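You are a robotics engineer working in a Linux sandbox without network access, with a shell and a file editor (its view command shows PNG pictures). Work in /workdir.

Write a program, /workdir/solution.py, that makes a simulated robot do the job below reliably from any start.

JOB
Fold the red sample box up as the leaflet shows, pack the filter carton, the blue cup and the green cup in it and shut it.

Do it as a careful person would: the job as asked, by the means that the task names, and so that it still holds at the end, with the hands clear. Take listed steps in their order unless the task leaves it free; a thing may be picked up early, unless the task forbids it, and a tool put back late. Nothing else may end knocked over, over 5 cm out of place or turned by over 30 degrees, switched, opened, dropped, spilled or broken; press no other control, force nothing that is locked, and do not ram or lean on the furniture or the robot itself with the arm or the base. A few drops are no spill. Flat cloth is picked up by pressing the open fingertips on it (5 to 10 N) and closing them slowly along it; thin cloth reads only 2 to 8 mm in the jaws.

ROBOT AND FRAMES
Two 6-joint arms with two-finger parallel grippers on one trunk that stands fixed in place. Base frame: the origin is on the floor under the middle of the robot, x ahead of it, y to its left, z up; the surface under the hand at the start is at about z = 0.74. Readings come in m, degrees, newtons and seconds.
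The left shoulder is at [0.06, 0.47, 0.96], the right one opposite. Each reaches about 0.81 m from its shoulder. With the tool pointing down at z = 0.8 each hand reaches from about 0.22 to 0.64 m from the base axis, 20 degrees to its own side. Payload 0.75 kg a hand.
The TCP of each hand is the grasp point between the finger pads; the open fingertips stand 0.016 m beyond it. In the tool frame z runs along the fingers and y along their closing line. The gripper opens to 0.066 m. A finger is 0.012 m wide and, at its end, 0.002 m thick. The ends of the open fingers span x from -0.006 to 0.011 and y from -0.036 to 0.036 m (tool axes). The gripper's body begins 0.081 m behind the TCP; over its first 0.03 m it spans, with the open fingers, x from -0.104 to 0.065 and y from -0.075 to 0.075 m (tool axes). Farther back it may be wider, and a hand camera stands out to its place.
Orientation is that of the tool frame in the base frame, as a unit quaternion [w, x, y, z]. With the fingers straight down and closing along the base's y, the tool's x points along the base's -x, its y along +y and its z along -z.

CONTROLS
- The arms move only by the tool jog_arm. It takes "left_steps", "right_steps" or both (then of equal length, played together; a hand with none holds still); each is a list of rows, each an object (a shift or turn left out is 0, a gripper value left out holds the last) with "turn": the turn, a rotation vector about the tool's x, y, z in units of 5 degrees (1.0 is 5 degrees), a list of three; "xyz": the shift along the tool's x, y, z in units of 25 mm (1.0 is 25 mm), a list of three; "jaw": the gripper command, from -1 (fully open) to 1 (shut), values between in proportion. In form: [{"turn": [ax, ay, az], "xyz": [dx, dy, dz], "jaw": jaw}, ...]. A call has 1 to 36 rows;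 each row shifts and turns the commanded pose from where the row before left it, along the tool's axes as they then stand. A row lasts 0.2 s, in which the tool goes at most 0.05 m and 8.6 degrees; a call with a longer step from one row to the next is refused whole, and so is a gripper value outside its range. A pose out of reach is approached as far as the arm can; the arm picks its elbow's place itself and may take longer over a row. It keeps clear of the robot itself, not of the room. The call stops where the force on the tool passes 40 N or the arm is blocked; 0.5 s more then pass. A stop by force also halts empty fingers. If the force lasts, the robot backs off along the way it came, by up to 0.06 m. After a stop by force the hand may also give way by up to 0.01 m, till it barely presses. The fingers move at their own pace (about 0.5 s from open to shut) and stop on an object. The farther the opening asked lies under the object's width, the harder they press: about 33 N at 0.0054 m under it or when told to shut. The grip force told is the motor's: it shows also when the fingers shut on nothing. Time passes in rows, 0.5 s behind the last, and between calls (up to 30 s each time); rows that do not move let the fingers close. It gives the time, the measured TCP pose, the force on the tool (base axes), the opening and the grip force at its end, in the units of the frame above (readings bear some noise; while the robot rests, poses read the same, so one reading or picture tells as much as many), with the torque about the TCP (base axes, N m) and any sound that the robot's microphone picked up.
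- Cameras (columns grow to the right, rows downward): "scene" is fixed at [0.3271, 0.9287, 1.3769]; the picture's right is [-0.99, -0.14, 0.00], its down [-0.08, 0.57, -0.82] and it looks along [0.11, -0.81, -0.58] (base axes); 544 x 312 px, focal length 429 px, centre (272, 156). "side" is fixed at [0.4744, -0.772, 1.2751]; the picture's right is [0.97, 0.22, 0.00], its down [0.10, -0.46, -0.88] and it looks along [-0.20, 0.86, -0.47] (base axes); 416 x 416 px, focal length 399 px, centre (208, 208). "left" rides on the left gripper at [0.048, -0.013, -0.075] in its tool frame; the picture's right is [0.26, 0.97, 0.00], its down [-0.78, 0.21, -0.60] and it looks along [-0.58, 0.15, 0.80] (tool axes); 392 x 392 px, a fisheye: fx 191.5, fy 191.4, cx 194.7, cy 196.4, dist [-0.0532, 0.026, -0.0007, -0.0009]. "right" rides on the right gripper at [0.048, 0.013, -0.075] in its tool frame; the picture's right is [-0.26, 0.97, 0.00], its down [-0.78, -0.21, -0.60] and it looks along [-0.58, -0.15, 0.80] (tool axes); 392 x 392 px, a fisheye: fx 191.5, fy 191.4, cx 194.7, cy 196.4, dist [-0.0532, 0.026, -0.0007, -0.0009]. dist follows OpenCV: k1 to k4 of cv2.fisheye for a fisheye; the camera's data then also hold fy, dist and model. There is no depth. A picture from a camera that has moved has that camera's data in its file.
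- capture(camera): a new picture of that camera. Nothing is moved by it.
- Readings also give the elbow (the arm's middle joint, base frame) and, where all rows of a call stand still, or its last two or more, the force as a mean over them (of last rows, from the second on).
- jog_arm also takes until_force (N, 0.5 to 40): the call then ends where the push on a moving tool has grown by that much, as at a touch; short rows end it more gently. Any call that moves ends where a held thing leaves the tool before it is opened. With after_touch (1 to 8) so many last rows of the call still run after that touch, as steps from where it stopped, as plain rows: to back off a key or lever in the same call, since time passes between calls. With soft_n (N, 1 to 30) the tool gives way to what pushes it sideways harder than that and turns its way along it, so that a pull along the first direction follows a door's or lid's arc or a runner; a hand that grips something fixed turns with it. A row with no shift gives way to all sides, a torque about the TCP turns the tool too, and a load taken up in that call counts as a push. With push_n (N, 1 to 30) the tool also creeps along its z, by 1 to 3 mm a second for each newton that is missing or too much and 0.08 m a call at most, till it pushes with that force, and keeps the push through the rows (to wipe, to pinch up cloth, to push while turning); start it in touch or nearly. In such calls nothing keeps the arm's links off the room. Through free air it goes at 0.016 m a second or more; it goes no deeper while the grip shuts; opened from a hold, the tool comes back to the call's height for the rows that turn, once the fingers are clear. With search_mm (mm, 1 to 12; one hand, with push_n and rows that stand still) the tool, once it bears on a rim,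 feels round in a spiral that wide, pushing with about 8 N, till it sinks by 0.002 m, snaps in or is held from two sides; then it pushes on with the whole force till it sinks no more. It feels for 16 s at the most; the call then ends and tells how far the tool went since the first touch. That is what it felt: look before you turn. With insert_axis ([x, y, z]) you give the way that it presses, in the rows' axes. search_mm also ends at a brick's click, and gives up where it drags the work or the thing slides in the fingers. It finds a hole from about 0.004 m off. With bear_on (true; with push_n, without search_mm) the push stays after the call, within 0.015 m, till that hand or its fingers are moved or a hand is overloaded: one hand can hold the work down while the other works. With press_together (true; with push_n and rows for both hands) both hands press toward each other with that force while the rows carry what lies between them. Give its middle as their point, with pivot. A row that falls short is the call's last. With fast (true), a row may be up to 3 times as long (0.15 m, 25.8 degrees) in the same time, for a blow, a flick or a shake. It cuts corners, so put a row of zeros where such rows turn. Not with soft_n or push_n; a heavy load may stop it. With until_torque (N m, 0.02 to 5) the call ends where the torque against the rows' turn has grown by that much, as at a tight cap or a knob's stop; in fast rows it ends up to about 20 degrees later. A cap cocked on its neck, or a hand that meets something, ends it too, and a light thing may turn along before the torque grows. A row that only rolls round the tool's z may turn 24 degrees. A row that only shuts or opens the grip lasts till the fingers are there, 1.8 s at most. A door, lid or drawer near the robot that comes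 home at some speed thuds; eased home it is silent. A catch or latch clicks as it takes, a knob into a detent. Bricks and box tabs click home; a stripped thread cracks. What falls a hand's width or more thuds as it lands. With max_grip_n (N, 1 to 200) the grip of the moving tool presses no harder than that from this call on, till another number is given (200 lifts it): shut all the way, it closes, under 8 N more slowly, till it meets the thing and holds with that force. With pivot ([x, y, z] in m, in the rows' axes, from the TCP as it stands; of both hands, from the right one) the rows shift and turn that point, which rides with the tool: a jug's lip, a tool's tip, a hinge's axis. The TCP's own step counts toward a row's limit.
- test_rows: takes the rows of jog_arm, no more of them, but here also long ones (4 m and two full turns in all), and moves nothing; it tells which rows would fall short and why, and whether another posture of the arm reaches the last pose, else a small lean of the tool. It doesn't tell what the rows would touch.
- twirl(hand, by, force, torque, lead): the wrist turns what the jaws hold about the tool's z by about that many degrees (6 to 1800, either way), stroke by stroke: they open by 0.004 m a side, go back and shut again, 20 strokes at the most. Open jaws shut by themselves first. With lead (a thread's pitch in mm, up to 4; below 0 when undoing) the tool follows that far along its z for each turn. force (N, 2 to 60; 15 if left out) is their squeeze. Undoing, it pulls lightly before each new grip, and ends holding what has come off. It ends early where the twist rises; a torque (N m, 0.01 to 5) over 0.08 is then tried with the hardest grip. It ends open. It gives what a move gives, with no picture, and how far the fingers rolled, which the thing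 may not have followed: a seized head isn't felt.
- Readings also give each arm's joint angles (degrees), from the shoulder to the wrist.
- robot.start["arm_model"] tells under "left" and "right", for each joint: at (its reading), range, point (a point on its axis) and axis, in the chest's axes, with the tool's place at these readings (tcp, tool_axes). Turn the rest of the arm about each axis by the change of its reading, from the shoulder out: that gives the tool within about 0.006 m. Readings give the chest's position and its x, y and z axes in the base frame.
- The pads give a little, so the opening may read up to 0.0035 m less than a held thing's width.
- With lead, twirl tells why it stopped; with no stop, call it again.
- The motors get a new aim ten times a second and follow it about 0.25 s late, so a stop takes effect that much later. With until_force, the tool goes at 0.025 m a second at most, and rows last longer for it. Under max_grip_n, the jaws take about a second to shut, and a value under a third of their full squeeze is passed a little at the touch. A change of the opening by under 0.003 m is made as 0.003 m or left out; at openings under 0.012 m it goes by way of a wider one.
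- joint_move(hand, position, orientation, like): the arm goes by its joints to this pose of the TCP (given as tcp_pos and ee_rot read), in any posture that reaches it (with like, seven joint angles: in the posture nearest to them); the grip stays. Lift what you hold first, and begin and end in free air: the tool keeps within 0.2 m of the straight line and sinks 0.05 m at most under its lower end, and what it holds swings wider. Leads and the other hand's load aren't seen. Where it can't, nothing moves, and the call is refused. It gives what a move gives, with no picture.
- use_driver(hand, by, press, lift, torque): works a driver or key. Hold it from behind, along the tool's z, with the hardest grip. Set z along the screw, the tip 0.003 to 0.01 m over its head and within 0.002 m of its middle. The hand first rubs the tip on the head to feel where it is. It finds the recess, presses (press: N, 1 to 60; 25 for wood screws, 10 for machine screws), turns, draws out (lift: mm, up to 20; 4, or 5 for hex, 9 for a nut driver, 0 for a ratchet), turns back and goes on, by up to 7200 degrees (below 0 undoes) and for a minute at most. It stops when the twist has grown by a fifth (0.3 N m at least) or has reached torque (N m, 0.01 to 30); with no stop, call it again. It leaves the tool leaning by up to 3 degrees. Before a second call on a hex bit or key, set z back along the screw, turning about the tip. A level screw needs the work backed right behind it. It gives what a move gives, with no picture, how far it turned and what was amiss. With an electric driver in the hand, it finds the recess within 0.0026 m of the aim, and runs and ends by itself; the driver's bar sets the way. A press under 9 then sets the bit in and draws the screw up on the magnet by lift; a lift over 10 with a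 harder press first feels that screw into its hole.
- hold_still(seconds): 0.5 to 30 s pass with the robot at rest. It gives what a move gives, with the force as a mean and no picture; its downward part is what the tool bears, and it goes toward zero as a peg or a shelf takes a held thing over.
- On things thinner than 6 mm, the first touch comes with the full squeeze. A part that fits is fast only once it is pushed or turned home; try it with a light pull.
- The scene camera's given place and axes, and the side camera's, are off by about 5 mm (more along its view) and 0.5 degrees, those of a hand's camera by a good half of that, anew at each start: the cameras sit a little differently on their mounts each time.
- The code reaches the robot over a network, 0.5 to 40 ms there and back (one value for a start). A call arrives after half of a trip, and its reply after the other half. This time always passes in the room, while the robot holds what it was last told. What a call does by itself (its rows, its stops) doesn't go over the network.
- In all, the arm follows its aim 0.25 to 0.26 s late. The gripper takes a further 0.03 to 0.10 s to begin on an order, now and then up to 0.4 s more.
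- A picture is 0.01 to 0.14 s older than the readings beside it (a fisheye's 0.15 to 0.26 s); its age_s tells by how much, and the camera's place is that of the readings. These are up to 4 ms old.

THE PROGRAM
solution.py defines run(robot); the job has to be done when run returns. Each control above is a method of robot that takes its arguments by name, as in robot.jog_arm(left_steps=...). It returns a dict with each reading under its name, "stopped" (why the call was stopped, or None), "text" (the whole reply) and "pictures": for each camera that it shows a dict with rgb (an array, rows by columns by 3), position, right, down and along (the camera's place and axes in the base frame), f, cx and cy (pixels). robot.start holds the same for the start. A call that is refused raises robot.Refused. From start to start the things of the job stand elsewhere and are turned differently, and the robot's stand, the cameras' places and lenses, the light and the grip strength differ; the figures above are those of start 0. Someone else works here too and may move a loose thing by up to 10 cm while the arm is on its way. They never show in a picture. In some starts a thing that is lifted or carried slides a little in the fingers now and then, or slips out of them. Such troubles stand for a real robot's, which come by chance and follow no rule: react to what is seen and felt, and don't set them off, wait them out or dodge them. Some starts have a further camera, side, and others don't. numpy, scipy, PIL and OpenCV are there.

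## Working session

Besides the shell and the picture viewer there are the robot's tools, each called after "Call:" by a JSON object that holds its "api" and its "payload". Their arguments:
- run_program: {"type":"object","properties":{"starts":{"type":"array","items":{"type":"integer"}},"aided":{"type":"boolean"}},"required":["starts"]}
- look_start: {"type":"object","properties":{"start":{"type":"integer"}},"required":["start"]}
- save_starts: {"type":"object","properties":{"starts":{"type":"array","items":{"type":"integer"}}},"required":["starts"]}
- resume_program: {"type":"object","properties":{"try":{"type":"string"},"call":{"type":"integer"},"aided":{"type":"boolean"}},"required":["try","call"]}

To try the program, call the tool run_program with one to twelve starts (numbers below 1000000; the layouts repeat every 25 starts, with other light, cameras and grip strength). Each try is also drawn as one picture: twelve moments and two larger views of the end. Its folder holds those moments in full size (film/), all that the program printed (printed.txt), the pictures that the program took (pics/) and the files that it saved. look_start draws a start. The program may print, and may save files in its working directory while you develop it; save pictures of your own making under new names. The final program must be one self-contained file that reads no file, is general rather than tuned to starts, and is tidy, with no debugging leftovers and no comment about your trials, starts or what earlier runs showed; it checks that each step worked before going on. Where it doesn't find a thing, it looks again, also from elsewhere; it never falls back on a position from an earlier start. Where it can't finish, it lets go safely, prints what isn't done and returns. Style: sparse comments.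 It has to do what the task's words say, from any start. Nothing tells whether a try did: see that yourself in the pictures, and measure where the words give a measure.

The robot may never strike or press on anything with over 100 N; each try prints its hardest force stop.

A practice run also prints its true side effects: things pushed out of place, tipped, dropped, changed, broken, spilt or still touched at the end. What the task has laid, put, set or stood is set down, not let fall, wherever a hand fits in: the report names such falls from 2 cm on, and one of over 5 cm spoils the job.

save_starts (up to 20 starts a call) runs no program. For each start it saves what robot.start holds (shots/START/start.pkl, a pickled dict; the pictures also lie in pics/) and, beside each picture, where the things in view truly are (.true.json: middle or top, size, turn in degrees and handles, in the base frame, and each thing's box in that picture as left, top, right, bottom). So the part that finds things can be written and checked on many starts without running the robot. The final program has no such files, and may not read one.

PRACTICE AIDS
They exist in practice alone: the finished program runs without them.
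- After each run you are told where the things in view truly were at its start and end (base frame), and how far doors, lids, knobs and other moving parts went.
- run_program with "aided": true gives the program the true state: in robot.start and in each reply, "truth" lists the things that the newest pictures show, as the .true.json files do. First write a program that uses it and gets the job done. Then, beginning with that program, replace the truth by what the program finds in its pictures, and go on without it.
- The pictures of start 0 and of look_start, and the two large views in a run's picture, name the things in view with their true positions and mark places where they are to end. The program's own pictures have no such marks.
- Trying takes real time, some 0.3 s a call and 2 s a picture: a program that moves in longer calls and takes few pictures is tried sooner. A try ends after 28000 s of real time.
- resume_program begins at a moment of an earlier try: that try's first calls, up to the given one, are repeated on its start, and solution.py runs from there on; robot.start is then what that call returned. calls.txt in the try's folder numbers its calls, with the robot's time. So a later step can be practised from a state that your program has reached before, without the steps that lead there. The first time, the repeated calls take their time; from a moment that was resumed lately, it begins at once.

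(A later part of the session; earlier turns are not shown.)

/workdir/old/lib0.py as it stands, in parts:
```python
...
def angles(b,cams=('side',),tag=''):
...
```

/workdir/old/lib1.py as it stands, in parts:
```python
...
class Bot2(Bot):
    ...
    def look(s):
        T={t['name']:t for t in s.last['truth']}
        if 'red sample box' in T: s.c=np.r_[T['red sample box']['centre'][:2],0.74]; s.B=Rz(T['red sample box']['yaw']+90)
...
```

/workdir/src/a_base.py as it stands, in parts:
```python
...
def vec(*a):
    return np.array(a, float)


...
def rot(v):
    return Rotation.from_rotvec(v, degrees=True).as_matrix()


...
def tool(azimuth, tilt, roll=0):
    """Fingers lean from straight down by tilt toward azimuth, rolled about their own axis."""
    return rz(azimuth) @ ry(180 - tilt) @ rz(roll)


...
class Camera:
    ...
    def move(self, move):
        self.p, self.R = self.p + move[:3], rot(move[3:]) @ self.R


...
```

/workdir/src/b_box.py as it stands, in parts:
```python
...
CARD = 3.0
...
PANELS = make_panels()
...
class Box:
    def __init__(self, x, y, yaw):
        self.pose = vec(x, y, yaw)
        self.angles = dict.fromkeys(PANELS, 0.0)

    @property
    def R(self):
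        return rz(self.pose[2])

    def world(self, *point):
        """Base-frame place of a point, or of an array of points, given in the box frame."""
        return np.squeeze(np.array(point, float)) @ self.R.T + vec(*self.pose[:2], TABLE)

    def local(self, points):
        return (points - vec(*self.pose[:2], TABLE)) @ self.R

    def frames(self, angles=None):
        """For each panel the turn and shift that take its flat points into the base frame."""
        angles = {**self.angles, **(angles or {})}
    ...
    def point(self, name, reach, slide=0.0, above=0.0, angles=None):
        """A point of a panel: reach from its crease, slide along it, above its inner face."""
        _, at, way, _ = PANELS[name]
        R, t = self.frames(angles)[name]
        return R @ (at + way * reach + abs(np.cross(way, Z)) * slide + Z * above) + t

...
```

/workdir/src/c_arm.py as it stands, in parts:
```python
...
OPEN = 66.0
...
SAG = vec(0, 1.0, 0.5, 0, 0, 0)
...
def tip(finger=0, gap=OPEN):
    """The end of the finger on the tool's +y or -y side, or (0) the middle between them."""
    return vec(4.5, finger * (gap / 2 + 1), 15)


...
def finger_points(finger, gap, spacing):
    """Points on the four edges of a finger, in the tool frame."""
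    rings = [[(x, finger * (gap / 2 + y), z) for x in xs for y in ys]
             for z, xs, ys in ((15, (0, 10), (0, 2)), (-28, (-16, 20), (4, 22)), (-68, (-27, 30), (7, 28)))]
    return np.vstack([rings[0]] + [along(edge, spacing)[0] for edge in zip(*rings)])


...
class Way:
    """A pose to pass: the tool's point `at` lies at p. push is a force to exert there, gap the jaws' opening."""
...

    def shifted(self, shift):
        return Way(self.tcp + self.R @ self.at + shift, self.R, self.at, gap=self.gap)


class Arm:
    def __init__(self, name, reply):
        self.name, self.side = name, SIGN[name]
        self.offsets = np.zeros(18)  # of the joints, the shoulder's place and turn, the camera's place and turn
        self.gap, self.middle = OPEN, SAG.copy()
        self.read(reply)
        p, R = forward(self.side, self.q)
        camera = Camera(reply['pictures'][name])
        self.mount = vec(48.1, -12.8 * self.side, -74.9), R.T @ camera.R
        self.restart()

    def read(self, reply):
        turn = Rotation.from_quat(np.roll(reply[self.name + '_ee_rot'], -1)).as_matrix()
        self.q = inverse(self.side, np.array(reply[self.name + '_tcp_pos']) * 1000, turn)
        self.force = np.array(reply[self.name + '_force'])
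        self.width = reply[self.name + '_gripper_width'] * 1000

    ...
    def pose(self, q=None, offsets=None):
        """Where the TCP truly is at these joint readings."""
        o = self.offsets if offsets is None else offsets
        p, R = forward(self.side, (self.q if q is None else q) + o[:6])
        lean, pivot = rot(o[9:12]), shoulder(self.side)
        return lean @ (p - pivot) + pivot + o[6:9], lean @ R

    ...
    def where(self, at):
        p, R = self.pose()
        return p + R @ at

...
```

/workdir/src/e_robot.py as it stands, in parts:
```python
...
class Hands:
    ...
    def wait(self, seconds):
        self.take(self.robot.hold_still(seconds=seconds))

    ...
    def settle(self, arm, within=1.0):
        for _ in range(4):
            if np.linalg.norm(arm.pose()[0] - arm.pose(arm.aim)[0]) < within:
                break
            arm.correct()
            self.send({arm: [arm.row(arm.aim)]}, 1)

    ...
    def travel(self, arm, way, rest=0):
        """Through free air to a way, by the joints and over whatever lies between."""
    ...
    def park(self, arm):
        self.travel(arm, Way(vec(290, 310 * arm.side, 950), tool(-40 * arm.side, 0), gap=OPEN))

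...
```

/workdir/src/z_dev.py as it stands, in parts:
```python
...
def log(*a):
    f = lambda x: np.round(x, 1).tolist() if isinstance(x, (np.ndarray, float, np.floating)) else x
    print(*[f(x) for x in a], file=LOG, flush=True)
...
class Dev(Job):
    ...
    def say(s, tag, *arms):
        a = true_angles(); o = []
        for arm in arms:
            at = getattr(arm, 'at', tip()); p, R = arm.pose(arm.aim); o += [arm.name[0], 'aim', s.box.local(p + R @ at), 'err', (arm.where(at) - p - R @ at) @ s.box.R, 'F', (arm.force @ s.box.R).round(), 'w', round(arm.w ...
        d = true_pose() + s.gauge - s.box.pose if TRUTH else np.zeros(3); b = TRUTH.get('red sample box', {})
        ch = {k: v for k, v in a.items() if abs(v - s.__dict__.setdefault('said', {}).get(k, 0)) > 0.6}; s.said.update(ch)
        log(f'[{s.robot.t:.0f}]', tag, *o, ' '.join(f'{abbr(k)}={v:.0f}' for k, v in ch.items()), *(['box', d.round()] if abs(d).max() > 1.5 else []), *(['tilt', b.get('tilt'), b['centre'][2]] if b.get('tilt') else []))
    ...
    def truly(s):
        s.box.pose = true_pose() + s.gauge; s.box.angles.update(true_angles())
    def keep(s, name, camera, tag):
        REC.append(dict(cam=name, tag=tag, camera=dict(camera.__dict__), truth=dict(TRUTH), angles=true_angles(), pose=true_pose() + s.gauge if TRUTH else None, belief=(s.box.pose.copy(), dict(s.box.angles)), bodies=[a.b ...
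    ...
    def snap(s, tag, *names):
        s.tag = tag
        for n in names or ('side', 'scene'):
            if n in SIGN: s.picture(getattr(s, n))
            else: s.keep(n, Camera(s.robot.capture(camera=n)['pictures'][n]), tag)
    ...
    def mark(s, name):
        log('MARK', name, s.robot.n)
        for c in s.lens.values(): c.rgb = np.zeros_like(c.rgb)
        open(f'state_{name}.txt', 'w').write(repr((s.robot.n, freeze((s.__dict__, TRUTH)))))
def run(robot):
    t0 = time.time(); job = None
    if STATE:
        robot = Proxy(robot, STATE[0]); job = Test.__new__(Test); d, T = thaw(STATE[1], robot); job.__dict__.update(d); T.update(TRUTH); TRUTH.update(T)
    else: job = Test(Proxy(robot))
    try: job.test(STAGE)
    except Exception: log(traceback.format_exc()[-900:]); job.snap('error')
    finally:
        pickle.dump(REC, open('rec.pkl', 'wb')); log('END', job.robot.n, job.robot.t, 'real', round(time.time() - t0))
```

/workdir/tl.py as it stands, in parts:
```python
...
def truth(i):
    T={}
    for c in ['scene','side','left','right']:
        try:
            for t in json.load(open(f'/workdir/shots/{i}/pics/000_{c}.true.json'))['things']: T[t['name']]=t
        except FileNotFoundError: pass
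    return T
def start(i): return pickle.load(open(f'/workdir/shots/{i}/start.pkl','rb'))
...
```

View /workdir/start0/pics/000_scene.png

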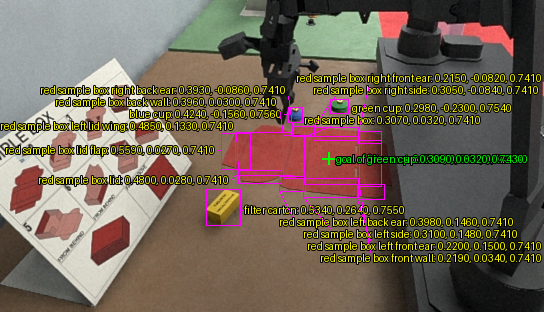

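View /workdir/start0/pics/000_side.png

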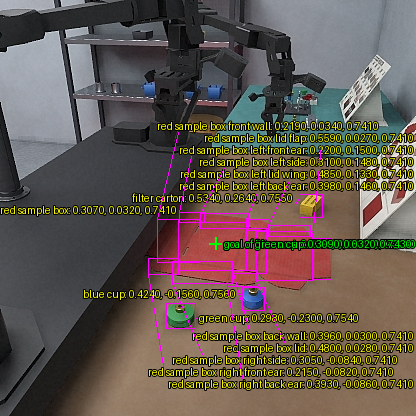

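```bash
cd /workdir && python3 -c "
from tl import *
import json
T=truth(2)
for k,v in T.items(): print(k, {a:b for a,b in v.items() if a not in('name','box')})
" | cut -c1-330; ls old; ls runs
```

```text
red sample box {'centre': [0.388, -0.023, 0.741], 'size': [0.183, 0.128, 0.003], 'yaw': -85.0, 'tilt': 0, 'foot_top_z': [0.74, 0.743]}
filter carton {'centre': [0.5, 0.246, 0.755], 'size': [0.075, 0.036, 0.03], 'yaw': 0.0, 'tilt': 0, 'foot_top_z': [0.74, 0.77]}
red sample box inside {'top': [0.39, -0.023, 0.743], 'size': [0.156, 0.091], 'yaw': -85.0}
blue cup {'centre': [0.348, -0.228, 0.756], 'size': [0.042, 0.042, 0.032], 'yaw': -110.0, 'tilt': 0, 'foot_top_z': [0.74, 0.772]}
green cup {'centre': [0.498, -0.216, 0.754], 'size': [0.052, 0.052, 0.029], 'yaw': 70.0, 'tilt': 0, 'foot_top_z': [0.74, 0.769]}
red sample box right side {'centre': [0.399, -0.139, 0.741], 'moves': 'turns', 'axis': [-1.0, -0.09, 0.0], 'pivot': [0.396, -0.114, 0.741], 'now': 0.0, 'shut_open': [90.0, 0.0]}
red sample box left side {'centre': [0.378, 0.093, 0.741], 'moves': 'turns', 'axis': [1.0, 0.09, 0.0], 'pivot': [0.381, 0.068, 0.741], 'now': 0.0, 'shut_open': [90.0, 0.0]}
red sample box right back ear {'centre': [0.486, -0.131, 0.741], 'handles': [[0.507, -0.125, 0.741]], 'moves': 'turns', 'axis': [0.09, -1.0, 0.0], 'pivot': [0.459, -0.134, 0.741], 'now': 0.0, 'shut_open': [90.0, 0.0]}
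red sample box left front ear {'centre': [0.289, 0.085, 0.741], 'handles': [[0.267, 0.073, 0.741]], 'moves': 'turns', 'axis': [-0.09, 1.0, 0.0], 'pivot': [0.318, 0.088, 0.741], 'now': -0.0, 'shut_open': [90.0, 0.0]}
red sample box right front ear {'centre': [0.309, -0.146, 0.741], 'handles': [[0.286, -0.144, 0.741]], 'moves': 'turns', 'axis': [-0.09, 1.0, 0.0], 'pivot': [0.338, -0.144, 0.741], 'now': -0.0, 'shut_open': [90.0, 0.0]}
red sample box front wall {'centre': [0.3, -0.031, 0.741], 'moves': 'turns', 'axis': [-0.09, 1.0, 0.0], 'pivot': [0.325, -0.028, 0.741], 'now': -0.0, 'shut_open': [90.0, 0.0]}
red sample box left back ear {'centre': [0.466, 0.1, 0.741], 'handles': [[0.488, 0.092, 0.741]], 'moves': 'turns', 'axis': [0.09, -1.0, 0.0], 'pivot': [0.439, 0.099, 0.741], 'now': 0.0, 'shut_open': [90.0, 0.0]}
red sample box wall top {'centre': [0.272, -0.033, 0.741], 'moves': 'turns', 'axis': [-0.09, 1.0, 0.0], 'pivot': [0.276, -0.033, 0.741], 'now': -0.0, 'shut_open': [90.0, 0.0]}
red sample box right lid wing {'centre': [0.572, -0.112, 0.741], 'handles': [[0.585, -0.126, 0.741]], 'moves': 'turns', 'axis': [-1.0, -0.09, 0.0], 'pivot': [0.568, -0.095, 0.741], 'now': 0.0, 'shut_open': [90.0, 0.0]}
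red sample box inner wall {'centre': [0.245, -0.035, 0.741], 'handles': [[0.229, -0.037, 0.741]], 'moves': 'turns', 'axis': [-0.09, 1.0, 0.0], 'pivot': [0.269, -0.033, 0.741], 'now': -0.0, 'shut_open': [90.0, 0.0]}
red sample box back wall {'centre': [0.477, -0.015, 0.741], 'moves': 'turns', 'axis': [0.09, -1.0, 0.0], 'pivot': [0.452, -0.017, 0.741], 'now': -0.0, 'shut_open': [90.0, 0.0]}
e1.py
e2.py
e3.py
e4.py
e5.py
e6.py
e7.py
kin.py
lib0.py
lib1.py
mk.sh
mkres.py
t1.py
t2.py
t3.py
t4.py
t5.py
t6.py
002_start0
003_start2
004_start0
005_start2
006_start2
007_start2
008_start2
009_start2
010_start2
011_start2
012_start2
013_start2
014_start2
015_start11
015_start2
016_start11
016_start2
017_start2
```

```bash
cd /workdir && cat old/e6.py old/e7.py | cut -c1-260; ./L . 017 | cut -c1-400
```

```text
def run(robot):
    b=Bot2(robot); b.load(STATE); L,R=b.H['left'],b.H['right']; W=b.W
    RL=tool(-85,45,-90)
    def P(d,r=40,off=2.5):
        t=np.radians(d); return W(0,91.2+r*np.cos(t)+off*np.sin(t),1.5+r*np.sin(t)-off*np.cos(t))
    b.mv(left=[(W(0,160,30),RL),(W(0,155,8),RL),(W(0,135,8),RL)],tag='under',step=.01)
    prev=20
    for top in (70,90,105,120,135):
        b.mv(left=[(P(d),RL) for d in np.linspace(prev,top,8)],tag=top,step=.01); b.pic('left',top)
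        prev=top-50
        b.mv(left=[(P(d),RL) for d in np.linspace(top,prev,5)],tag='back',step=.01)
        if top in(90,135):
            b.calls+=1; b.last=robot.hold_still(seconds=15); log('wait',ang(b))
    b.mv(left=(W(0,165,60),RL),tag='off',step=.01); b.pic('left'); b.pic('scene'); b.pic('right'); b.mark('side')
    b.save()
def run(robot):
    b=Bot2(robot); b.load(STATE); L,R=b.H['left'],b.H['right']; W=b.W
    RL=tool(-85,35,-90)
    def P(d,r=38,off=2.5):
        t=np.radians(d); return W(0,91.2+r*np.cos(t)+off*np.sin(t),1.5+r*np.sin(t)-off*np.cos(t))
    L.jaw=1; b.mv(left=(W(0,175,60),RL),hold=3)
    p,Rm=L.aim; L.pt=np.array([0.004,0,0.016])
    b.mv(left=(W(0,130,35),RL),step=.01)
    for top,wait in ((138,0),(138,0),(138,0),(138,0),(138,10),(138,30),(146,0),(146,0),(146,10),(146,30),(146,0)):
        b.mv(left=[(P(d),RL) for d in np.linspace(70,top,6)],tag=top,step=.01)
        if wait: b.calls+=1; b.last=robot.hold_still(seconds=wait); log('wait',ang(b))
        b.mv(left=[(P(d),RL) for d in np.linspace(top,60,6)],step=.01); log('    rest',ang(b))
    b.calls+=1; b.last=robot.hold_still(seconds=30); log('wait',ang(b))
    for top in (60,45,30,15):
        b.mv(left=[(W(0,125,70),RL),(P(110,40,-5),RL)],step=.01)
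        b.mv(left=[(P(d,40,-5),RL) for d in np.linspace(110,top,6)],step=.01,tag=top)
        b.mv(left=[(P(d,40,-5),RL) for d in np.linspace(top,110,6)],step=.01); log('    rest',ang(b))
        break
    b.save()
cal [400.0, -20.0, 6.0] [388.8, -22.6, 5.0] [1.1, 1.2, 1.9, 2.0, 0.8, 1.5, 1.3, 0.8, 1.0, 1.0, 1.5, 2.1]
cal [400.0, -20.0, 6.0] [388.7, -22.7, 5.0] [1.1, 1.4, 1.9, 2.0, 0.8, 1.5, 1.4, 0.8, 1.1, 1.0, 1.4, 2.0]
gauge [0.7, 0.3, -0.0] [[0.3, -0.2, -0.4, -0.9, -0.1, 2.8, -1.2, 1.2, -0.4, -0.2, 0.4, 0.0, 0.8, 0.0, 0.5, 0.2, 0.1, -0.0], [-1.3, -0.2, 0.3, 3.8, -0.1, -4.0, 1.2, -1.2, 0.7, 0.1, -0.0, -0.0, 1.1, 0.8, -0.5, 0.1, -0.3, 0
MARK cal 29
END 29 61.8 real 29
```

```bash
cd /workdir && ls v; python3 -c "
from tl import *
import numpy as np
for i in range(20):
    T=truth(i); b=T['red sample box']; yaw=b['yaw']+90; c=np.array(b['centre'][:2])*1000
    R=np.array([[np.cos(np.radians(yaw)),np.sin(np.radians(yaw))],[-np.sin(np.radians(yaw)),np.cos(np.radians(yaw))]])
    o=[]
    for n in ('filter carton','blue cup','green cup'):
        if n in T:
            p=np.array(T[n]['centre'][:2])*1000; o.append((p.round().astype(int).tolist(), (R@(p-c)).round().astype(int).tolist(), *([round(T[n]['yaw'])] if n[0]=='f' else [])))
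    print(i,c.round(),round(yaw),o, 'side' in start(i)['pictures'])
"
```

```text
a.png
cal.pkl
leaf.png
ortho.npy
s0_left.png
s0_right.png
s0_scene.png
s0_side.png
scenes.png
0 [307.  32.] -1 [([534, 264], [223, 236], 71), ([424, -156], [120, -186]), ([298, -230], [-4, -262])] True
1 [ 368. -151.] 32 [([369, 102], [135, 214], -177), ([602, -297], [121, -248]), ([466, -361], [-28, -230])] True
2 [388. -23.] 5 [([500, 246], [135, 258], 0), ([348, -228], [-58, -201]), ([498, -216], [93, -202])] True
3 [ 283. -197.] 8 [([348, 90], [104, 275], 166), ([477, -387], [166, -215]), ([372, -392], [61, -205])] True
4 [345. -85.] 13 [([541, 202], [256, 236], -64), ([375, -293], [-18, -209]), ([551, -228], [169, -186])] True
5 [314. -82.] -3 [([392, 245], [61, 331], -46), ([278, -294], [-25, -214]), ([506, -280], [202, -188])] True
6 [328.  -9.] 6 [([422, 200], [115, 198], 144), ([359, -197], [11, -190]), ([500, -237], [147, -245])] True
7 [ 358. -106.] -8 [([352, 176], [-45, 278], -148), ([311, -347], [-13, -245]), ([459, -377], [138, -254])] True
8 [328. -89.] -5 [([333, 151], [-16, 240], -65), ([324, -280], [13, -191]), ([378, -363], [74, -269])] True
9 [ 351. -117.] 5 [([356, 235], [36, 350], 58), ([556, -301], [188, -201]), ([346, -327], [-23, -209])] True
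10 [333. -99.] -13 [([437, 104], [56, 221], -87), ([299, -312], [15, -215]), ([478, -443], [219, -303])] True
11 [350. -18.] -4 [([524, 239], [156, 269], -31), ([420, -370], [94, -346]), ([538, -252], [204, -220])] True
12 [ 273. -142.] 17 [([328, 147], [137, 260], -89), ([498, -306], [167, -223]), ([382, -339], [47, -220])] True
13 [293. -46.] -3 [([366, 231], [58, 280], -150), ([408, -249], [125, -197]), ([336, -307], [57, -258])] True
14 [312.  16.] 30 [([391, 333], [227, 235], -8), ([534, -142], [113, -248]), ([400, -311], [-87, -327])] True
15 [ 324. -195.] 2 [([332, 134], [19, 329], 5), ([357, -458], [24, -264]), ([274, -422], [-58, -225])] True
16 [ 330. -122.] 9 [([444, 82], [145, 184], -11), ([310, -314], [-50, -187]), ([435, -364], [66, -255])] True
17 [287. -14.] -37 [([304, 258], [-150, 227], 11), ([313, -257], [167, -178]), ([386, -293], [247, -163])] True
18 [ 366. -175.] -3 [([568, 49], [190, 234], 95), ([299, -400], [-55, -228]), ([560, -389], [205, -204])] True
19 [ 318. -126.] 5 [([310, 127], [14, 253], 139), ([265, -326], [-70, -195]), ([383, -316], [48, -195])] True
```

View /workdir/v/leaf.png

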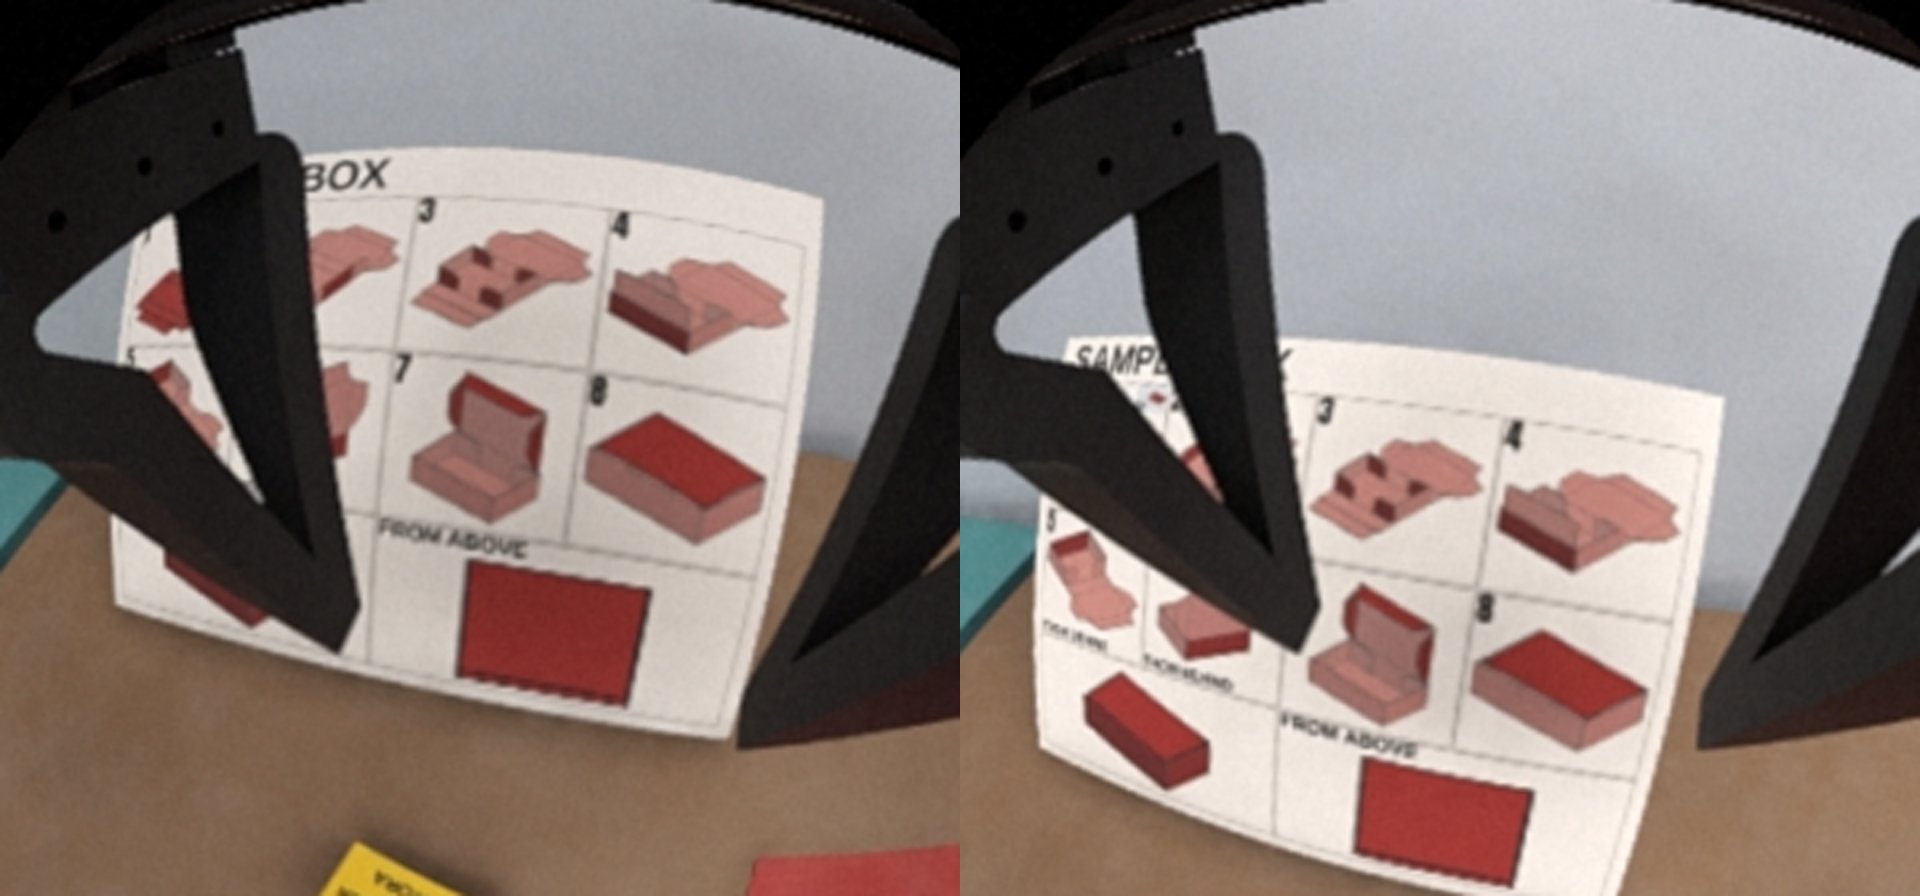

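```bash
cd /workdir && cat old/e5.py | cut -c1-260; ./L . 011 | cut -c1-200 | head -40
```

```text
def run(robot):
    b=Bot(robot); b.cmd=CMD
    c=np.array([0.388,-0.023,0.74]); B=Rz(5)
    W=lambda x,y,z:c+B@np.array([x,y,z])/1000
    eL=np.array([0,-3,0])/1000; eR=np.array([4,-8,3])/1000
    TL=[0.004,0.034,0.016]; RL=tool(-85,20,-90); J=[-1]
    def L(y,z,**k):
        b.go(left=at(W(0,y,z)-eL,RL,TL,J[0]),quiet=1,**k); p,R=b.meas('left'); t=B.T@(p+R@TL+eL-c)*1000
        log((round(y),round(z)),t.round(1),b.last['left_force'],*ang(b))
        return t
    b.cmd['left']=at(W(0,130,-6)-eL,RL,TL)[:2]
    for y,z in ((118,0),(108,5),(105,12),(105,18),(105,24),(105,30),(105,36),(105,42)): L(y,z,step=0.003)
    b.pic('left'); b.pic('scene')
    L(125,42,step=0.005); L(165,40,step=0.01); b.pic('left')
    b.note(robot.hold_still(seconds=10)); log(*ang(b))
    TL=[0.004,0,0.016]; J[0]=1; RL=tool(-85,35,-90)
    L(170,40); L(165,8)
    for y,z in ((140,6),(120,8),(110,12),(100,25),(92,30)):  L(y,z,step=0.005)
    b.pic('left'); b.pic('scene')
    L(150,30,step=0.01); b.pic('left')
    for y,z in ((100,25),(78,30)): L(y,z,step=0.005)
    b.pic('left'); b.pic('scene')
    L(150,30,step=0.01); b.pic('left')
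    for y,z in ((90,30),(62,26)): L(y,z,step=0.005)
    b.pic('left'); b.pic('scene')
    L(80,60,step=0.01);L(150,70,step=0.01); b.pic('left'); b.pic('scene')
    b.note(robot.hold_still(seconds=20)); log(*ang(b))
    b.save()
push l aim [-1.3, 140.9, 0.2] is [-1.4, 140.8, 0.1] F [2.8, 11.6, -5.0] w 65.9 {} [0.389, -0.023, 0.741] 
push r aim [0.9, -42.1, 0.7] is [1.1, -42.2, 0.8] F [-3.9, -9.7, 24.7] w 0.0 {} [0.389, -0.023, 0.741] 
6 l aim [-1.3, 140.6, 5.4] is [-1.4, 140.9, 2.8] F [0.7, 13.1, -9.0] w 65.9 {'ls': 3.5} [0.389, -0.023, 0.741] 
12 l aim [-1.3, 139.8, 10.6] is [-1.1, 139.8, 8.4] F [5.5, 10.0, -9.7] w 66.2 {'ls': 10.2} [0.389, -0.023, 0.741] 
16 l aim [-1.3, 139.0, 14.0] is [-0.9, 138.8, 12.3] F [2.0, 12.4, -9.8] w 66.2 {'ls': 14.7} [0.389, -0.023, 0.741] 
20 l aim [-1.3, 137.9, 17.3] is [-0.8, 138.3, 14.8] F [-0.9, 14.2, -7.8] w 66.2 {'ls': 18.1} [0.389, -0.023, 0.741] 
25 l aim [-1.3, 136.2, 21.3] is [-0.5, 136.2, 20.9] F [-1.7, 14.2, -6.6] w 65.9 {'ls': 25.5} [0.389, -0.023, 0.741] 
30 l aim [-1.3, 134.2, 25.2] is [-0.6, 133.3, 25.5] F [-1.0, 14.5, -4.3] w 65.9 {'ls': 31.9} [0.389, -0.023, 0.741] 
37 l aim [-1.3, 130.8, 30.3] is [-0.7, 128.9, 31.7] F [-1.1, 13.3, -2.9] w 65.9 {'ls': 41.0} [0.389, -0.023, 0.741] 
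45 l aim [-1.3, 126.3, 35.6] is [-0.6, 122.6, 37.9] F [2.0, 9.9, -2.3] w 65.9 {'ls': 51.4} [0.389, -0.023, 0.741] 
unload l aim [-1.3, 126.3, 35.6] is [-1.5, 122.3, 38.4] F [2.8, -2.0, -6.7] w 65.9 {'ls': 22.0} [0.389, -0.023, 0.741] 
unload r aim [0.9, -42.1, 0.7] is [1.2, -42.3, 0.8] F [-4.2, -2.8, 21.1] w 0.0 {'ls': 22.0} [0.389, -0.023, 0.741] 
off l aim [0.0, 165.0, 40.0] is [-0.5, 163.5, 39.9] F [10.2, -9.2, -4.8] w 65.9 {'ls': 22.0} [0.389, -0.023, 0.741] 
MARK lifted 21
```

```bash
cd /workdir && cat > src/g_job.py <<'EOF'


# ---------------------------------------------------------------- folding

def fingers(finger, gap):
    return np.vstack([finger_points(f, gap, 2) for f in ((finger,) if finger else (1, -1))])


def resting(point, R, finger=0, gap=0.0, push=(0, 0, 0)):
    """The way in which a fingertip stands on a level face at the point."""
    way = Way(point, R, tip(finger, gap), push, gap)
    way.tcp[2] += point[2] - (way.tcp + fingers(finger, gap) @ R.T)[:, 2].min()
    return way


class Job(Hands):
    def turned(self, azimuth, tilt, roll=0, side=1):
        return tool(self.box.pose[2] + azimuth * side, tilt, roll * side)

    def against(self, name, angles, R, finger, gap, reach, slide=0.0, push=0.0, off=0.0):
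        """The way in which a finger bears on the outer face of a panel folded to these angles."""
        turn, shift = self.box.frames(angles)[name]
        way = Way(self.box.point(name, reach, slide, -CARD / 2, angles), R, tip(finger, gap), turn[:, 2] * push, gap)
        flat, outline = (way.tcp + fingers(finger, gap) @ R.T - shift) @ turn, PANELS[name][3]
        over = ((flat[:, :2] > outline.min(0)) & (flat[:, :2] < outline.max(0))).all(1)
        way.tcp -= turn[:, 2] * (flat[over, 2].max(initial=0) + off)
        return way

    def hold(self, arm, x, y, R, force=15):
        way = resting(self.box.world(x, y, CARD), R)
        self.travel(arm, way.shifted(Z * 20))
        self.move({arm: [way.shifted(Z * 3)]}, 6)
        self.settle(arm, 1.5)
        self.move({arm: [resting(self.box.world(x, y, CARD), R, push=-Z * force)]}, 3)
        self.holding = way

    def release(self, arm):
        self.move({arm: [self.holding.shifted(0 * Z), self.holding.shifted(20 * Z)]}, 8)

    def scoop(self, arm, crease, edge, inward, R, finger, top, lift):
        """Raises a flat panel by friction: a fingertip pushes hard on its edge and follows it up."""
        box, other = self.box, self.other(arm)
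        at, inward = box.world(*edge, 0), box.R @ inward
        start = resting(at, R, finger, OPEN)
        self.travel(arm, start.shifted(20 * Z - 8 * inward))
        self.move({arm: [start.shifted(4 * Z - 8 * inward)]}, 6)
        self.settle(arm, 1.5)
        self.move({arm: [resting(at - d * inward, R, finger, OPEN, -2.5 * Z) for d in (8, 1)]}, 3)
        self.say('edge', arm)
        ways, holds = [], []
        hinge, way = box.point(crease, 0), box.R @ PANELS[crease][2]
        for angle in np.arange(0, top + 1, 5):
            turn = rot(np.cross(way, Z) * angle)
            ways.append(Way(hinge + turn @ (start.tcp + R @ start.at - hinge), R, start.at,
                            turn @ (17 * inward + Z * (lift * min(1, angle / 10) - (angle == 0)))))
            holds.append(Way(self.holding.tcp + self.holding.R @ self.holding.at, self.holding.R, self.holding.at,
                             -17 * Z - 8 * inward))
        self.move({arm: ways[:1], other: holds[:1]}, 3, 1)
        self.say('push', arm, other)
        for w in ways[1:]:
            self.move({arm: [w]}, 3); self.say('lift', arm)
        holds[0].push = -15 * Z
        self.move({arm: [ways[-1].shifted(-20 * inward)], other: holds[:1]}, 4)
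        self.say('off', arm, other)
EOF
cat > x3.py <<'EOF'
class Test(Dev):
    def side(s, arm):
        sd, box = arm.side, s.box; name = ('side', sd)
        s.hold(s.other(arm), 0, -30*sd, s.turned(65, 25, 0, sd)); s.say('hold', s.other(arm))
        s.scoop(arm, name, (0, 142*sd), -Y*sd, s.turned(-90, 20, -90, sd), sd, 45, 5)
        R = s.turned(-90, 35, -90, sd)
        s.travel(arm, Way(box.world(0, 160*sd, 30), R, tip(0,0), gap=0))
        s.move({arm:[Way(box.world(0, y*sd, 5), R, tip(0,0)) for y in (155, 138)]}, 6); s.say('under', arm)
        for a in (30, 60, 90, 120, 140):
            s.move({arm:[s.against(name, {name: b}, R, 0, 0, 40, push=5) for b in (a-15, a)]}, 6); s.say(a, arm)
        s.snap('over'); s.wait(10); s.say('held', arm)
        s.move({arm:[s.against(name, {name: b}, R, 0, 0, 40, off=o) for b,o in ((120,0),(100,0),(80,10))]}, 8); s.say('back', arm)
        s.release(s.other(arm)); s.truly()
    def test(s, stage):
        s.side(s.left); s.park(s.right); s.side(s.right); s.say('done'); s.snap('done'); s.mark('sides')
EOF
./mk x3.py 017 cal
```

```text
runs/017_start2 MARK cal 29
```

Call:
{"api": "resume_program", "payload": {"try": "017_start2", "call": 29, "aided": true}}

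```text
start 2: the program ran to its end; ended at 97 s after 30 calls; force stops 1, the hardest at 48 N; side effects: sample box is still touched; picture: runs/018_start2/film.png
truly, at the start (base frame, m): red sample box middle [0.388, -0.023, 0.741], turned -85.0 degrees; filter carton middle [0.5, 0.246, 0.755], turned 0.0 degrees; red sample box inside top [0.39, -0.023, 0.743], turned -85.0 degrees; blue cup middle [0.348, -0.228, 0.756], turned -110.0 degrees; green cup middle [0.498, -0.216, 0.754], turned 70.0 degrees; red sample box right side middle [0.399, -0.139, 0.741], turned to 0.0 degrees (shut 90.0, open 0.0); red sample box left side middle [0.378, 0.093, 0.741], turned to 0.0 degrees (shut 90.0, open 0.0); red sample box right back ear middle [0.486, -0.131, 0.741], turned to 0.0 degrees (shut 90.0, open 0.0); red sample box left front ear middle [0.289, 0.085, 0.741], turned to -0.0 degrees (shut 90.0, open 0.0); red sample box right front ear middle [0.309, -0.146, 0.741], turned to -0.0 degrees (shut 90.0, open 0.0); red sample box front wall middle [0.3, -0.031, 0.741], turned to -0.0 degrees (shut 90.0, open 0.0); red sample box left back ear middle [0.466, 0.1, 0.741], turned to 0.0 degrees (shut 90.0, open 0.0); red sample box wall top middle [0.272, -0.033, 0.741], turned to -0.0 degrees (shut 90.0, open 0.0); red sample box right lid wing middle [0.572, -0.112, 0.741], turned to 0.0 degrees (shut 90.0, open 0.0); red sample box inner wall middle [0.245, -0.035, 0.741], turned to -0.0 degrees (shut 90.0, open 0.0); red sample box back wall middle [0.477, -0.015, 0.741], turned to -0.0 degrees (shut 90.0, open 0.0)
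truly, at the end (base frame, m): red sample box middle [0.393, -0.027, 0.741], turned -84.0 degrees; filter carton middle [0.5, 0.246, 0.755], turned 0.0 degrees; red sample box inside top [0.395, -0.027, 0.743], turned -84.0 degrees; blue cup middle [0.348, -0.228, 0.756], turned -110.0 degrees; green cup middle [0.498, -0.216, 0.754], turned 70.0 degrees; red sample box left side middle [0.381, 0.087, 0.749], turned to 17.6 degrees (shut 90.0, open 0.0); red sample box right side middle [0.405, -0.143, 0.742], turned to 0.3 degrees (shut 90.0, open 0.0); red sample box left back ear middle [0.469, 0.096, 0.749], turned to 0.0 degrees (shut 90.0, open 0.0); red sample box back wall middle [0.481, -0.018, 0.742], turned to 0.1 degrees (shut 90.0, open 0.0); red sample box front wall middle [0.305, -0.036, 0.742], turned to 0.2 degrees (shut 90.0, open 0.0); red sample box left front ear middle [0.292, 0.078, 0.749], turned to -0.0 degrees (shut 90.0, open 0.0); red sample box wall top middle [0.277, -0.039, 0.742], turned to -0.0 degrees (shut 90.0, open 0.0); red sample box right back ear middle [0.493, -0.133, 0.742], turned to 0.4 degrees (shut 90.0, open 0.0); red sample box right front ear middle [0.316, -0.152, 0.742], turned to -0.0 degrees (shut 90.0, open 0.0); red sample box inner wall middle [0.25, -0.042, 0.742], turned to -0.0 degrees (shut 90.0, open 0.0); red sample box lid middle [0.564, -0.009, 0.742], turned to -0.1 degrees (shut 90.0, open 0.0)
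truly, parts that move: red sample box right side turns from 90 (shut) to 0 (open) degrees: 0 at the start, 0 to 0.3 on the way, 0.3 at the end; red sample box left side turns from 90 (shut) to 0 (open) degrees: 0 at the start, 0 to 41.3 on the way, 17.6 at the end; red sample box right back ear turns from 90 (shut) to 0 (open) degrees: 0 at the start, 0 to 0.4 on the way, 0.4 at the end; red sample box left front ear turns from 90 (shut) to 0 (open) degrees: -0 at the start, -0 to -0 on the way, -0 at the end; red sample box right front ear turns from 90 (shut) to 0 (open) degrees: -0 at the start, -0 to -0 on the way, -0 at the end; red sample box front wall turns from 90 (shut) to 0 (open) degrees: -0 at the start, -0 to 0.2 on the way, 0.2 at the end; red sample box left back ear turns from 90 (shut) to 0 (open) degrees: 0 at the start, 0 to 0.1 on the way, 0 at the end; red sample box wall top turns from 90 (shut) to 0 (open) degrees: -0 at the start, -0 to -0 on the way, -0 at the end
```

```bash
cd /workdir && ./L
```

```text
[71] hold r aim [0.0, -30.0, 5.3] err [3.3, 1.4, 1.3] F [-4.0, -3.0, 19.0] w 0.0 
[80] edge l aim [0.0, 143.0, 0.3] err [-0.7, 7.3, 1.7] F [-13.0, 18.0, 16.0] w 65.9 
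[81] push l aim [0.0, 142.0, 0.3] err [-0.8, 0.5, 1.6] F [-9.0, 23.0, 5.0] w 65.9 r aim [0.0, -30.0, 5.3] err [3.5, 1.5, 1.2] F [-7.0, -15.0, 22.0] w 0.0  box [2.0, 1.0, 0.0]
[82] lift l aim [0.0, 141.9, 4.8] err [-1.0, 0.5, -1.5] F [2.0, 11.0, -10.0] w 65.9 sL=2 box [2.0, 1.0, 0.0]
[83] lift l aim [0.0, 141.4, 9.2] err [-0.7, 0.9, -2.0] F [6.0, 9.0, -10.0] w 66.2 sL=6 box [2.0, 1.0, 0.0]
[84] lift l aim [0.0, 140.6, 13.5] err [-0.6, 1.0, -1.7] F [1.0, 14.0, -9.0] w 65.9 sL=12 box [2.0, 1.0, 0.0]
[85] lift l aim [0.0, 139.3, 17.8] err [-0.5, 1.6, -2.3] F [3.0, 11.0, -10.0] w 65.9 sL=16 box [2.0, 1.0, 0.0]
[86] lift l aim [0.0, 137.7, 21.9] err [-0.5, 1.6, -2.3] F [1.0, 12.0, -8.0] w 65.9 sL=21 box [2.0, 1.0, 0.0]
[87] lift l aim [0.0, 135.8, 25.9] err [-0.4, 1.3, -1.2] F [1.0, 13.0, -7.0] w 65.9 sL=28 box [2.0, 1.0, 0.0]
[88] lift l aim [0.0, 133.5, 29.7] err [-0.4, 2.3, -2.2] F [2.0, 12.0, -7.0] w 65.9 sL=32 box [2.0, 1.0, 0.0]
[89] lift l aim [0.0, 130.9, 33.3] err [-0.4, 2.5, -2.1] F [1.0, 12.0, -4.0] w 65.9 sL=37 box [2.0, 1.0, 0.0]
[90] lift l aim [0.0, 127.9, 36.6] err [-0.4, 3.0, -2.2] F [1.0, 13.0, -2.0] w 65.9 sL=41 box [2.0, 1.0, 0.0]
[91] off l aim [0.0, 147.9, 36.6] err [0.8, 2.0, -1.3] F [8.0, -7.0, -6.0] w 65.9 r aim [0.0, -30.0, 5.3] err [3.7, 1.6, 1.2] F [-5.0, -6.0, 20.0] w 0.0 sL=16 box [2.0, 2.0, 0.0]
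[96] under l aim [0.0, 138.0, 5.0] err [0.3, 1.7, -2.3] F [-5.0, 5.0, 6.0] w 0.0  box [2.0, 2.0, 0.0]
STOP stopped in row 4 (left hand): the force on the tool passed its limit at 48 N (the readings are from after the stop); the commanded pose is now the mea
    try: job.test(STAGE)
         ~~~~~~~~^^^^^^^
  File "solution.py", line 842, in test
    s.side(s.left); s.park(s.right); s.side(s.right); s.say('done'); s.snap('done'); s.mark('sides')
    ~~~~~~^^^^^^^^
  File "solution.py", line 837, in side
    s.move({arm:[s.against(name, {name: b}, R, 0, 0, 40, push=5) for b in (a-15, a)]}, 6); s.say(a, arm)
    ~~~~~~^^^^^^^^^^^^^^^^^^^^^^^^^^^^^^^^^^^^^^^^^^^^^^^^^^^^^^^^^^^^^^^^^^^^^^^^^^^^^^^
  File "solution.py", line 799, in move
    super().move(paths, *a, **k)
    ~~~~~~~~~~~~^^^^^^^^^^^^^^^^
  File "solution.py", line 576, in move
    self.send(rows, rest)
    ~~~~~~~~~^^^^^^^^^^^^
  File "solution.py", line 559, in send
    raise Stopped(reply['stopped'])
<run_path>.Stopped: stopped in row 4 (left hand): the force on the tool passed its limit at 48 N (the readings are from after the stop); the commanded pose is now the measured one
END 59 96.9 real 21
```

```bash
cd /workdir && python3 - <<'EOF'
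import re
p='src/c_arm.py'; t=open(p).read()
t=t.replace("return vec(4.5, finger * (gap / 2 + 1), 15)","return vec(4.5, finger * (gap / 2 + 1), 16.2)")
t=t.replace("((15, (0, 10), (0, 2)), (-28","((16.2, (0, 10), (0, 2)), (-28")
t=t.replace("""    def shifted(self, shift):
        return Way(self.tcp + self.R @ self.at + shift, self.R, self.at, gap=self.gap)""","""    @property
    def point(self):
        return self.tcp + self.R @ self.at

    def shifted(self, shift, push=(0, 0, 0)):
        return Way(self.point + shift, self.R, self.at, push, self.gap)""")
t=t.replace("        self.gap, self.middle = OPEN, SAG.copy()","        self.gap, self.middle, self.holding = OPEN, SAG.copy(), None")
open(p,'w').write(t)
p='src/z_dev.py'; t=open(p).read()
t=t.replace("log(traceback.format_exc()[-900:])","log(*[l.strip()[:160] for l in traceback.format_exc().split('\\n') if 'File' in l and 'line' in l or 'Error' in l or 'Failed' in l or 'Refused' in l][1:])")
t=t.replace("    def keep(s,","    def look(s, *a, **k): s.truly()\n    def keep(s,")
open(p,'w').write(t)
EOF
cat > src/g_job.py <<'EOF'


# ---------------------------------------------------------------- folding

FORK = 30.0


def fingers(finger, gap):
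    return np.vstack([finger_points(f, gap, 2) for f in ((finger,) if finger else (1, -1))])


def resting(point, R, finger=0, gap=0.0):
    """The way in which a fingertip stands on a level face at the point."""
    way = Way(point, R, tip(finger, gap), gap=gap)
    way.tcp[2] += point[2] - (way.tcp + fingers(finger, gap) @ R.T)[:, 2].min()
    return way


class Job(Hands):
    def turned(self, azimuth, tilt, roll=0, side=1):
        return tool(self.box.pose[2] + azimuth * side, tilt, roll * side)

    def against(self, name, angles, R, finger, gap, reach, slide=0.0, push=0.0, off=0.0):
        """The way in which a finger bears on the outer face of a panel folded to these angles."""
        turn, shift = self.box.frames(angles)[name]
        way = Way(self.box.point(name, reach, slide, -CARD / 2, angles), R, tip(finger, gap), turn[:, 2] * push, gap)
        flat, outline = (way.tcp + fingers(finger, gap) @ R.T - shift) @ turn, PANELS[name][3]
        over = ((flat[:, :2] > outline.min(0)) & (flat[:, :2] < outline.max(0))).all(1)
        way.tcp -= turn[:, 2] * (flat[over, 2].max(initial=0) + off)
        return way

    def hold(self, arm, x, y, R, force=15):
        arm.holding = way = resting(self.box.world(x, y, CARD), R)
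        self.travel(arm, way.shifted(Z * 20))
        self.move({arm: [way.shifted(Z * 3)]}, 6)
        self.settle(arm, 1.5)
        self.move({arm: [way.shifted(0, -Z * force)]}, 3)

    def release(self, arm):
        way = Way(arm.where(arm.holding.at), arm.holding.R, arm.holding.at)
        self.move({arm: [way, way.shifted(20 * Z)]}, 8)

    def scoop(self, arm, crease, edge, inward, R, finger, top, lift):
        """Raises a flat panel by friction: a fingertip pushes hard on its edge and follows it up."""
        box, other = self.box, self.other(arm)
        self.travel(arm, resting(box.world(*edge, 20) - 8 * box.R @ inward, R, finger, FORK))
        self.look(arm)
        inward = box.R @ inward
        start = resting(box.world(*edge, 0), R, finger, FORK)
        self.move({arm: [start.shifted(4 * Z - 7 * inward)]}, 6)
        self.settle(arm, 1.5)
        self.move({arm: [start.shifted(-d * inward, -2.5 * Z) for d in (7, 1)]}, 3)
        self.say('edge', arm)
        self.move({arm: [start.shifted(0, 15 * inward - Z)], other: [other.holding.shifted(0, -17 * Z - 7 * inward)]}, 3, 1)
        self.say('push', arm, other)
        hinge, axis = box.point(crease, 0), box.R @ np.cross(PANELS[crease][2], Z)
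        ways = []
        for angle in np.arange(5, top + 1, 5):
            turn = rot(axis * angle)
            ways.append(Way(hinge + turn @ (start.point - hinge), R, start.at,
                            turn @ (15 * inward + Z * lift * min(1, angle / 10))))
        self.move({arm: ways}, 2.5)
        self.say('lifted', arm)
EOF
cat > x3.py <<'EOF'
class Test(Dev):
    def side(s, arm):
        sd, box = arm.side, s.box; name = ('side', sd); other = s.other(arm)
        s.hold(other, 0, -30*sd, s.turned(65, 25, 0, sd)); s.say('hold', other)
        R = s.turned(-90, 20, -90, sd)
        s.scoop(arm, name, (0, 142*sd), -Y*sd, R, sd, 35, 5)
        for a, r in ((45, 46), (60, 41), (75, 40), (90, 40), (105, 40), (120, 40), (130, 40), (140, 40)):
            s.move({arm:[s.against(name, {name: a}, R, sd, FORK, r, push=5)], other: [other.holding.shifted(0, -15*Z)]}, 5); s.say(a, arm)
        s.snap('over'); s.wait(10); s.say('held', arm, other)
        s.move({arm:[s.against(name, {name: b}, R, sd, FORK, 40, off=o) for b,o in ((120,0),(100,0),(80,8))]}, 8); s.say('back', arm)
        s.move({arm:[s.against(name, {name: 80}, R, sd, FORK, 70, off=10)]}); s.release(other); s.truly()
    def test(s, stage):
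        s.side(s.left); s.park(s.right); s.side(s.right); s.say('done'); s.snap('done'); s.mark('sides')
EOF
./mk x3.py 017 cal
```

```text
runs/017_start2 MARK cal 29
```

Call:
{"api": "resume_program", "payload": {"try": "017_start2", "call": 29, "aided": true}}

```text
start 2: the program ran to its end; ended at 157 s after 60 calls; force stops 0; side effects: none; picture: runs/019_start2/film.png
truly, at the start (base frame, m): red sample box middle [0.388, -0.023, 0.741], turned -85.0 degrees; filter carton middle [0.5, 0.246, 0.755], turned 0.0 degrees; red sample box inside top [0.39, -0.023, 0.743], turned -85.0 degrees; blue cup middle [0.348, -0.228, 0.756], turned -110.0 degrees; green cup middle [0.498, -0.216, 0.754], turned 70.0 degrees; red sample box right side middle [0.399, -0.139, 0.741], turned to 0.0 degrees (shut 90.0, open 0.0); red sample box left side middle [0.378, 0.093, 0.741], turned to 0.0 degrees (shut 90.0, open 0.0); red sample box right back ear middle [0.486, -0.131, 0.741], turned to 0.0 degrees (shut 90.0, open 0.0); red sample box left front ear middle [0.289, 0.085, 0.741], turned to -0.0 degrees (shut 90.0, open 0.0); red sample box right front ear middle [0.309, -0.146, 0.741], turned to -0.0 degrees (shut 90.0, open 0.0); red sample box front wall middle [0.3, -0.031, 0.741], turned to -0.0 degrees (shut 90.0, open 0.0); red sample box left back ear middle [0.466, 0.1, 0.741], turned to 0.0 degrees (shut 90.0, open 0.0); red sample box wall top middle [0.272, -0.033, 0.741], turned to -0.0 degrees (shut 90.0, open 0.0); red sample box right lid wing middle [0.572, -0.112, 0.741], turned to 0.0 degrees (shut 90.0, open 0.0); red sample box inner wall middle [0.245, -0.035, 0.741], turned to -0.0 degrees (shut 90.0, open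 0.0); red sample box back wall middle [0.477, -0.015, 0.741], turned to -0.0 degrees (shut 90.0, open 0.0)
truly, at the end (base frame, m): red sample box middle [0.409, -0.024, 0.741], turned -85.0 degrees; filter carton middle [0.5, 0.246, 0.755], turned 0.0 degrees; red sample box inside top [0.41, -0.024, 0.743], turned -85.0 degrees; blue cup middle [0.348, -0.228, 0.756], turned -110.0 degrees; green cup middle [0.498, -0.216, 0.754], turned 70.0 degrees; red sample box right side middle [0.417, -0.123, 0.765], turned to 72.0 degrees (shut 90.0, open 0.0); red sample box left side middle [0.4, 0.08, 0.763], turned to 59.1 degrees (shut 90.0, open 0.0); red sample box front wall middle [0.32, -0.032, 0.742], turned to 0.1 degrees (shut 90.0, open 0.0); red sample box right front ear middle [0.328, -0.131, 0.765], turned to 0.0 degrees (shut 90.0, open 0.0); red sample box back wall middle [0.497, -0.016, 0.741], turned to -0.0 degrees (shut 90.0, open 0.0); red sample box left front ear middle [0.31, 0.072, 0.763], turned to -0.0 degrees (shut 90.0, open 0.0); red sample box left back ear middle [0.488, 0.087, 0.763], turned to 0.0 degrees (shut 90.0, open 0.0); red sample box right back ear middle [0.505, -0.115, 0.765], turned to 0.1 degrees (shut 90.0, open 0.0); red sample box wall top middle [0.293, -0.034, 0.742], turned to -0.0 degrees (shut 90.0, open 0.0); red sample box inner wall middle [0.265, -0.036, 0.742], turned to -0.0 degrees (shut 90.0, open 0.0); red sample box lid middle [0.58, -0.009, 0.742], turned to 0.0 degrees (shut 90.0, open 0.0)
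truly, parts that move: red sample box right side turns from 90 (shut) to 0 (open) degrees: 0 at the start, 0 to 122.3 on the way, 72 at the end; red sample box left side turns from 90 (shut) to 0 (open) degrees: 0 at the start, 0 to 124.9 on the way, 59.1 at the end; red sample box right back ear turns from 90 (shut) to 0 (open) degrees: 0 at the start, 0 to 0.1 on the way, 0.1 at the end; red sample box left front ear turns from 90 (shut) to 0 (open) degrees: -0 at the start, -0 to -0 on the way, -0 at the end; red sample box right front ear turns from 90 (shut) to 0 (open) degrees: -0 at the start, -0 to -0 on the way, 0 at the end; red sample box front wall turns from 90 (shut) to 0 (open) degrees: -0 at the start, -0 to 0.1 on the way, 0.1 at the end; red sample box left back ear turns from 90 (shut) to 0 (open) degrees: 0 at the start, 0 to 0 on the way, 0 at the end; red sample box wall top turns from 90 (shut) to 0 (open) degrees: -0 at the start, -0 to -0 on the way, -0 at the end
```

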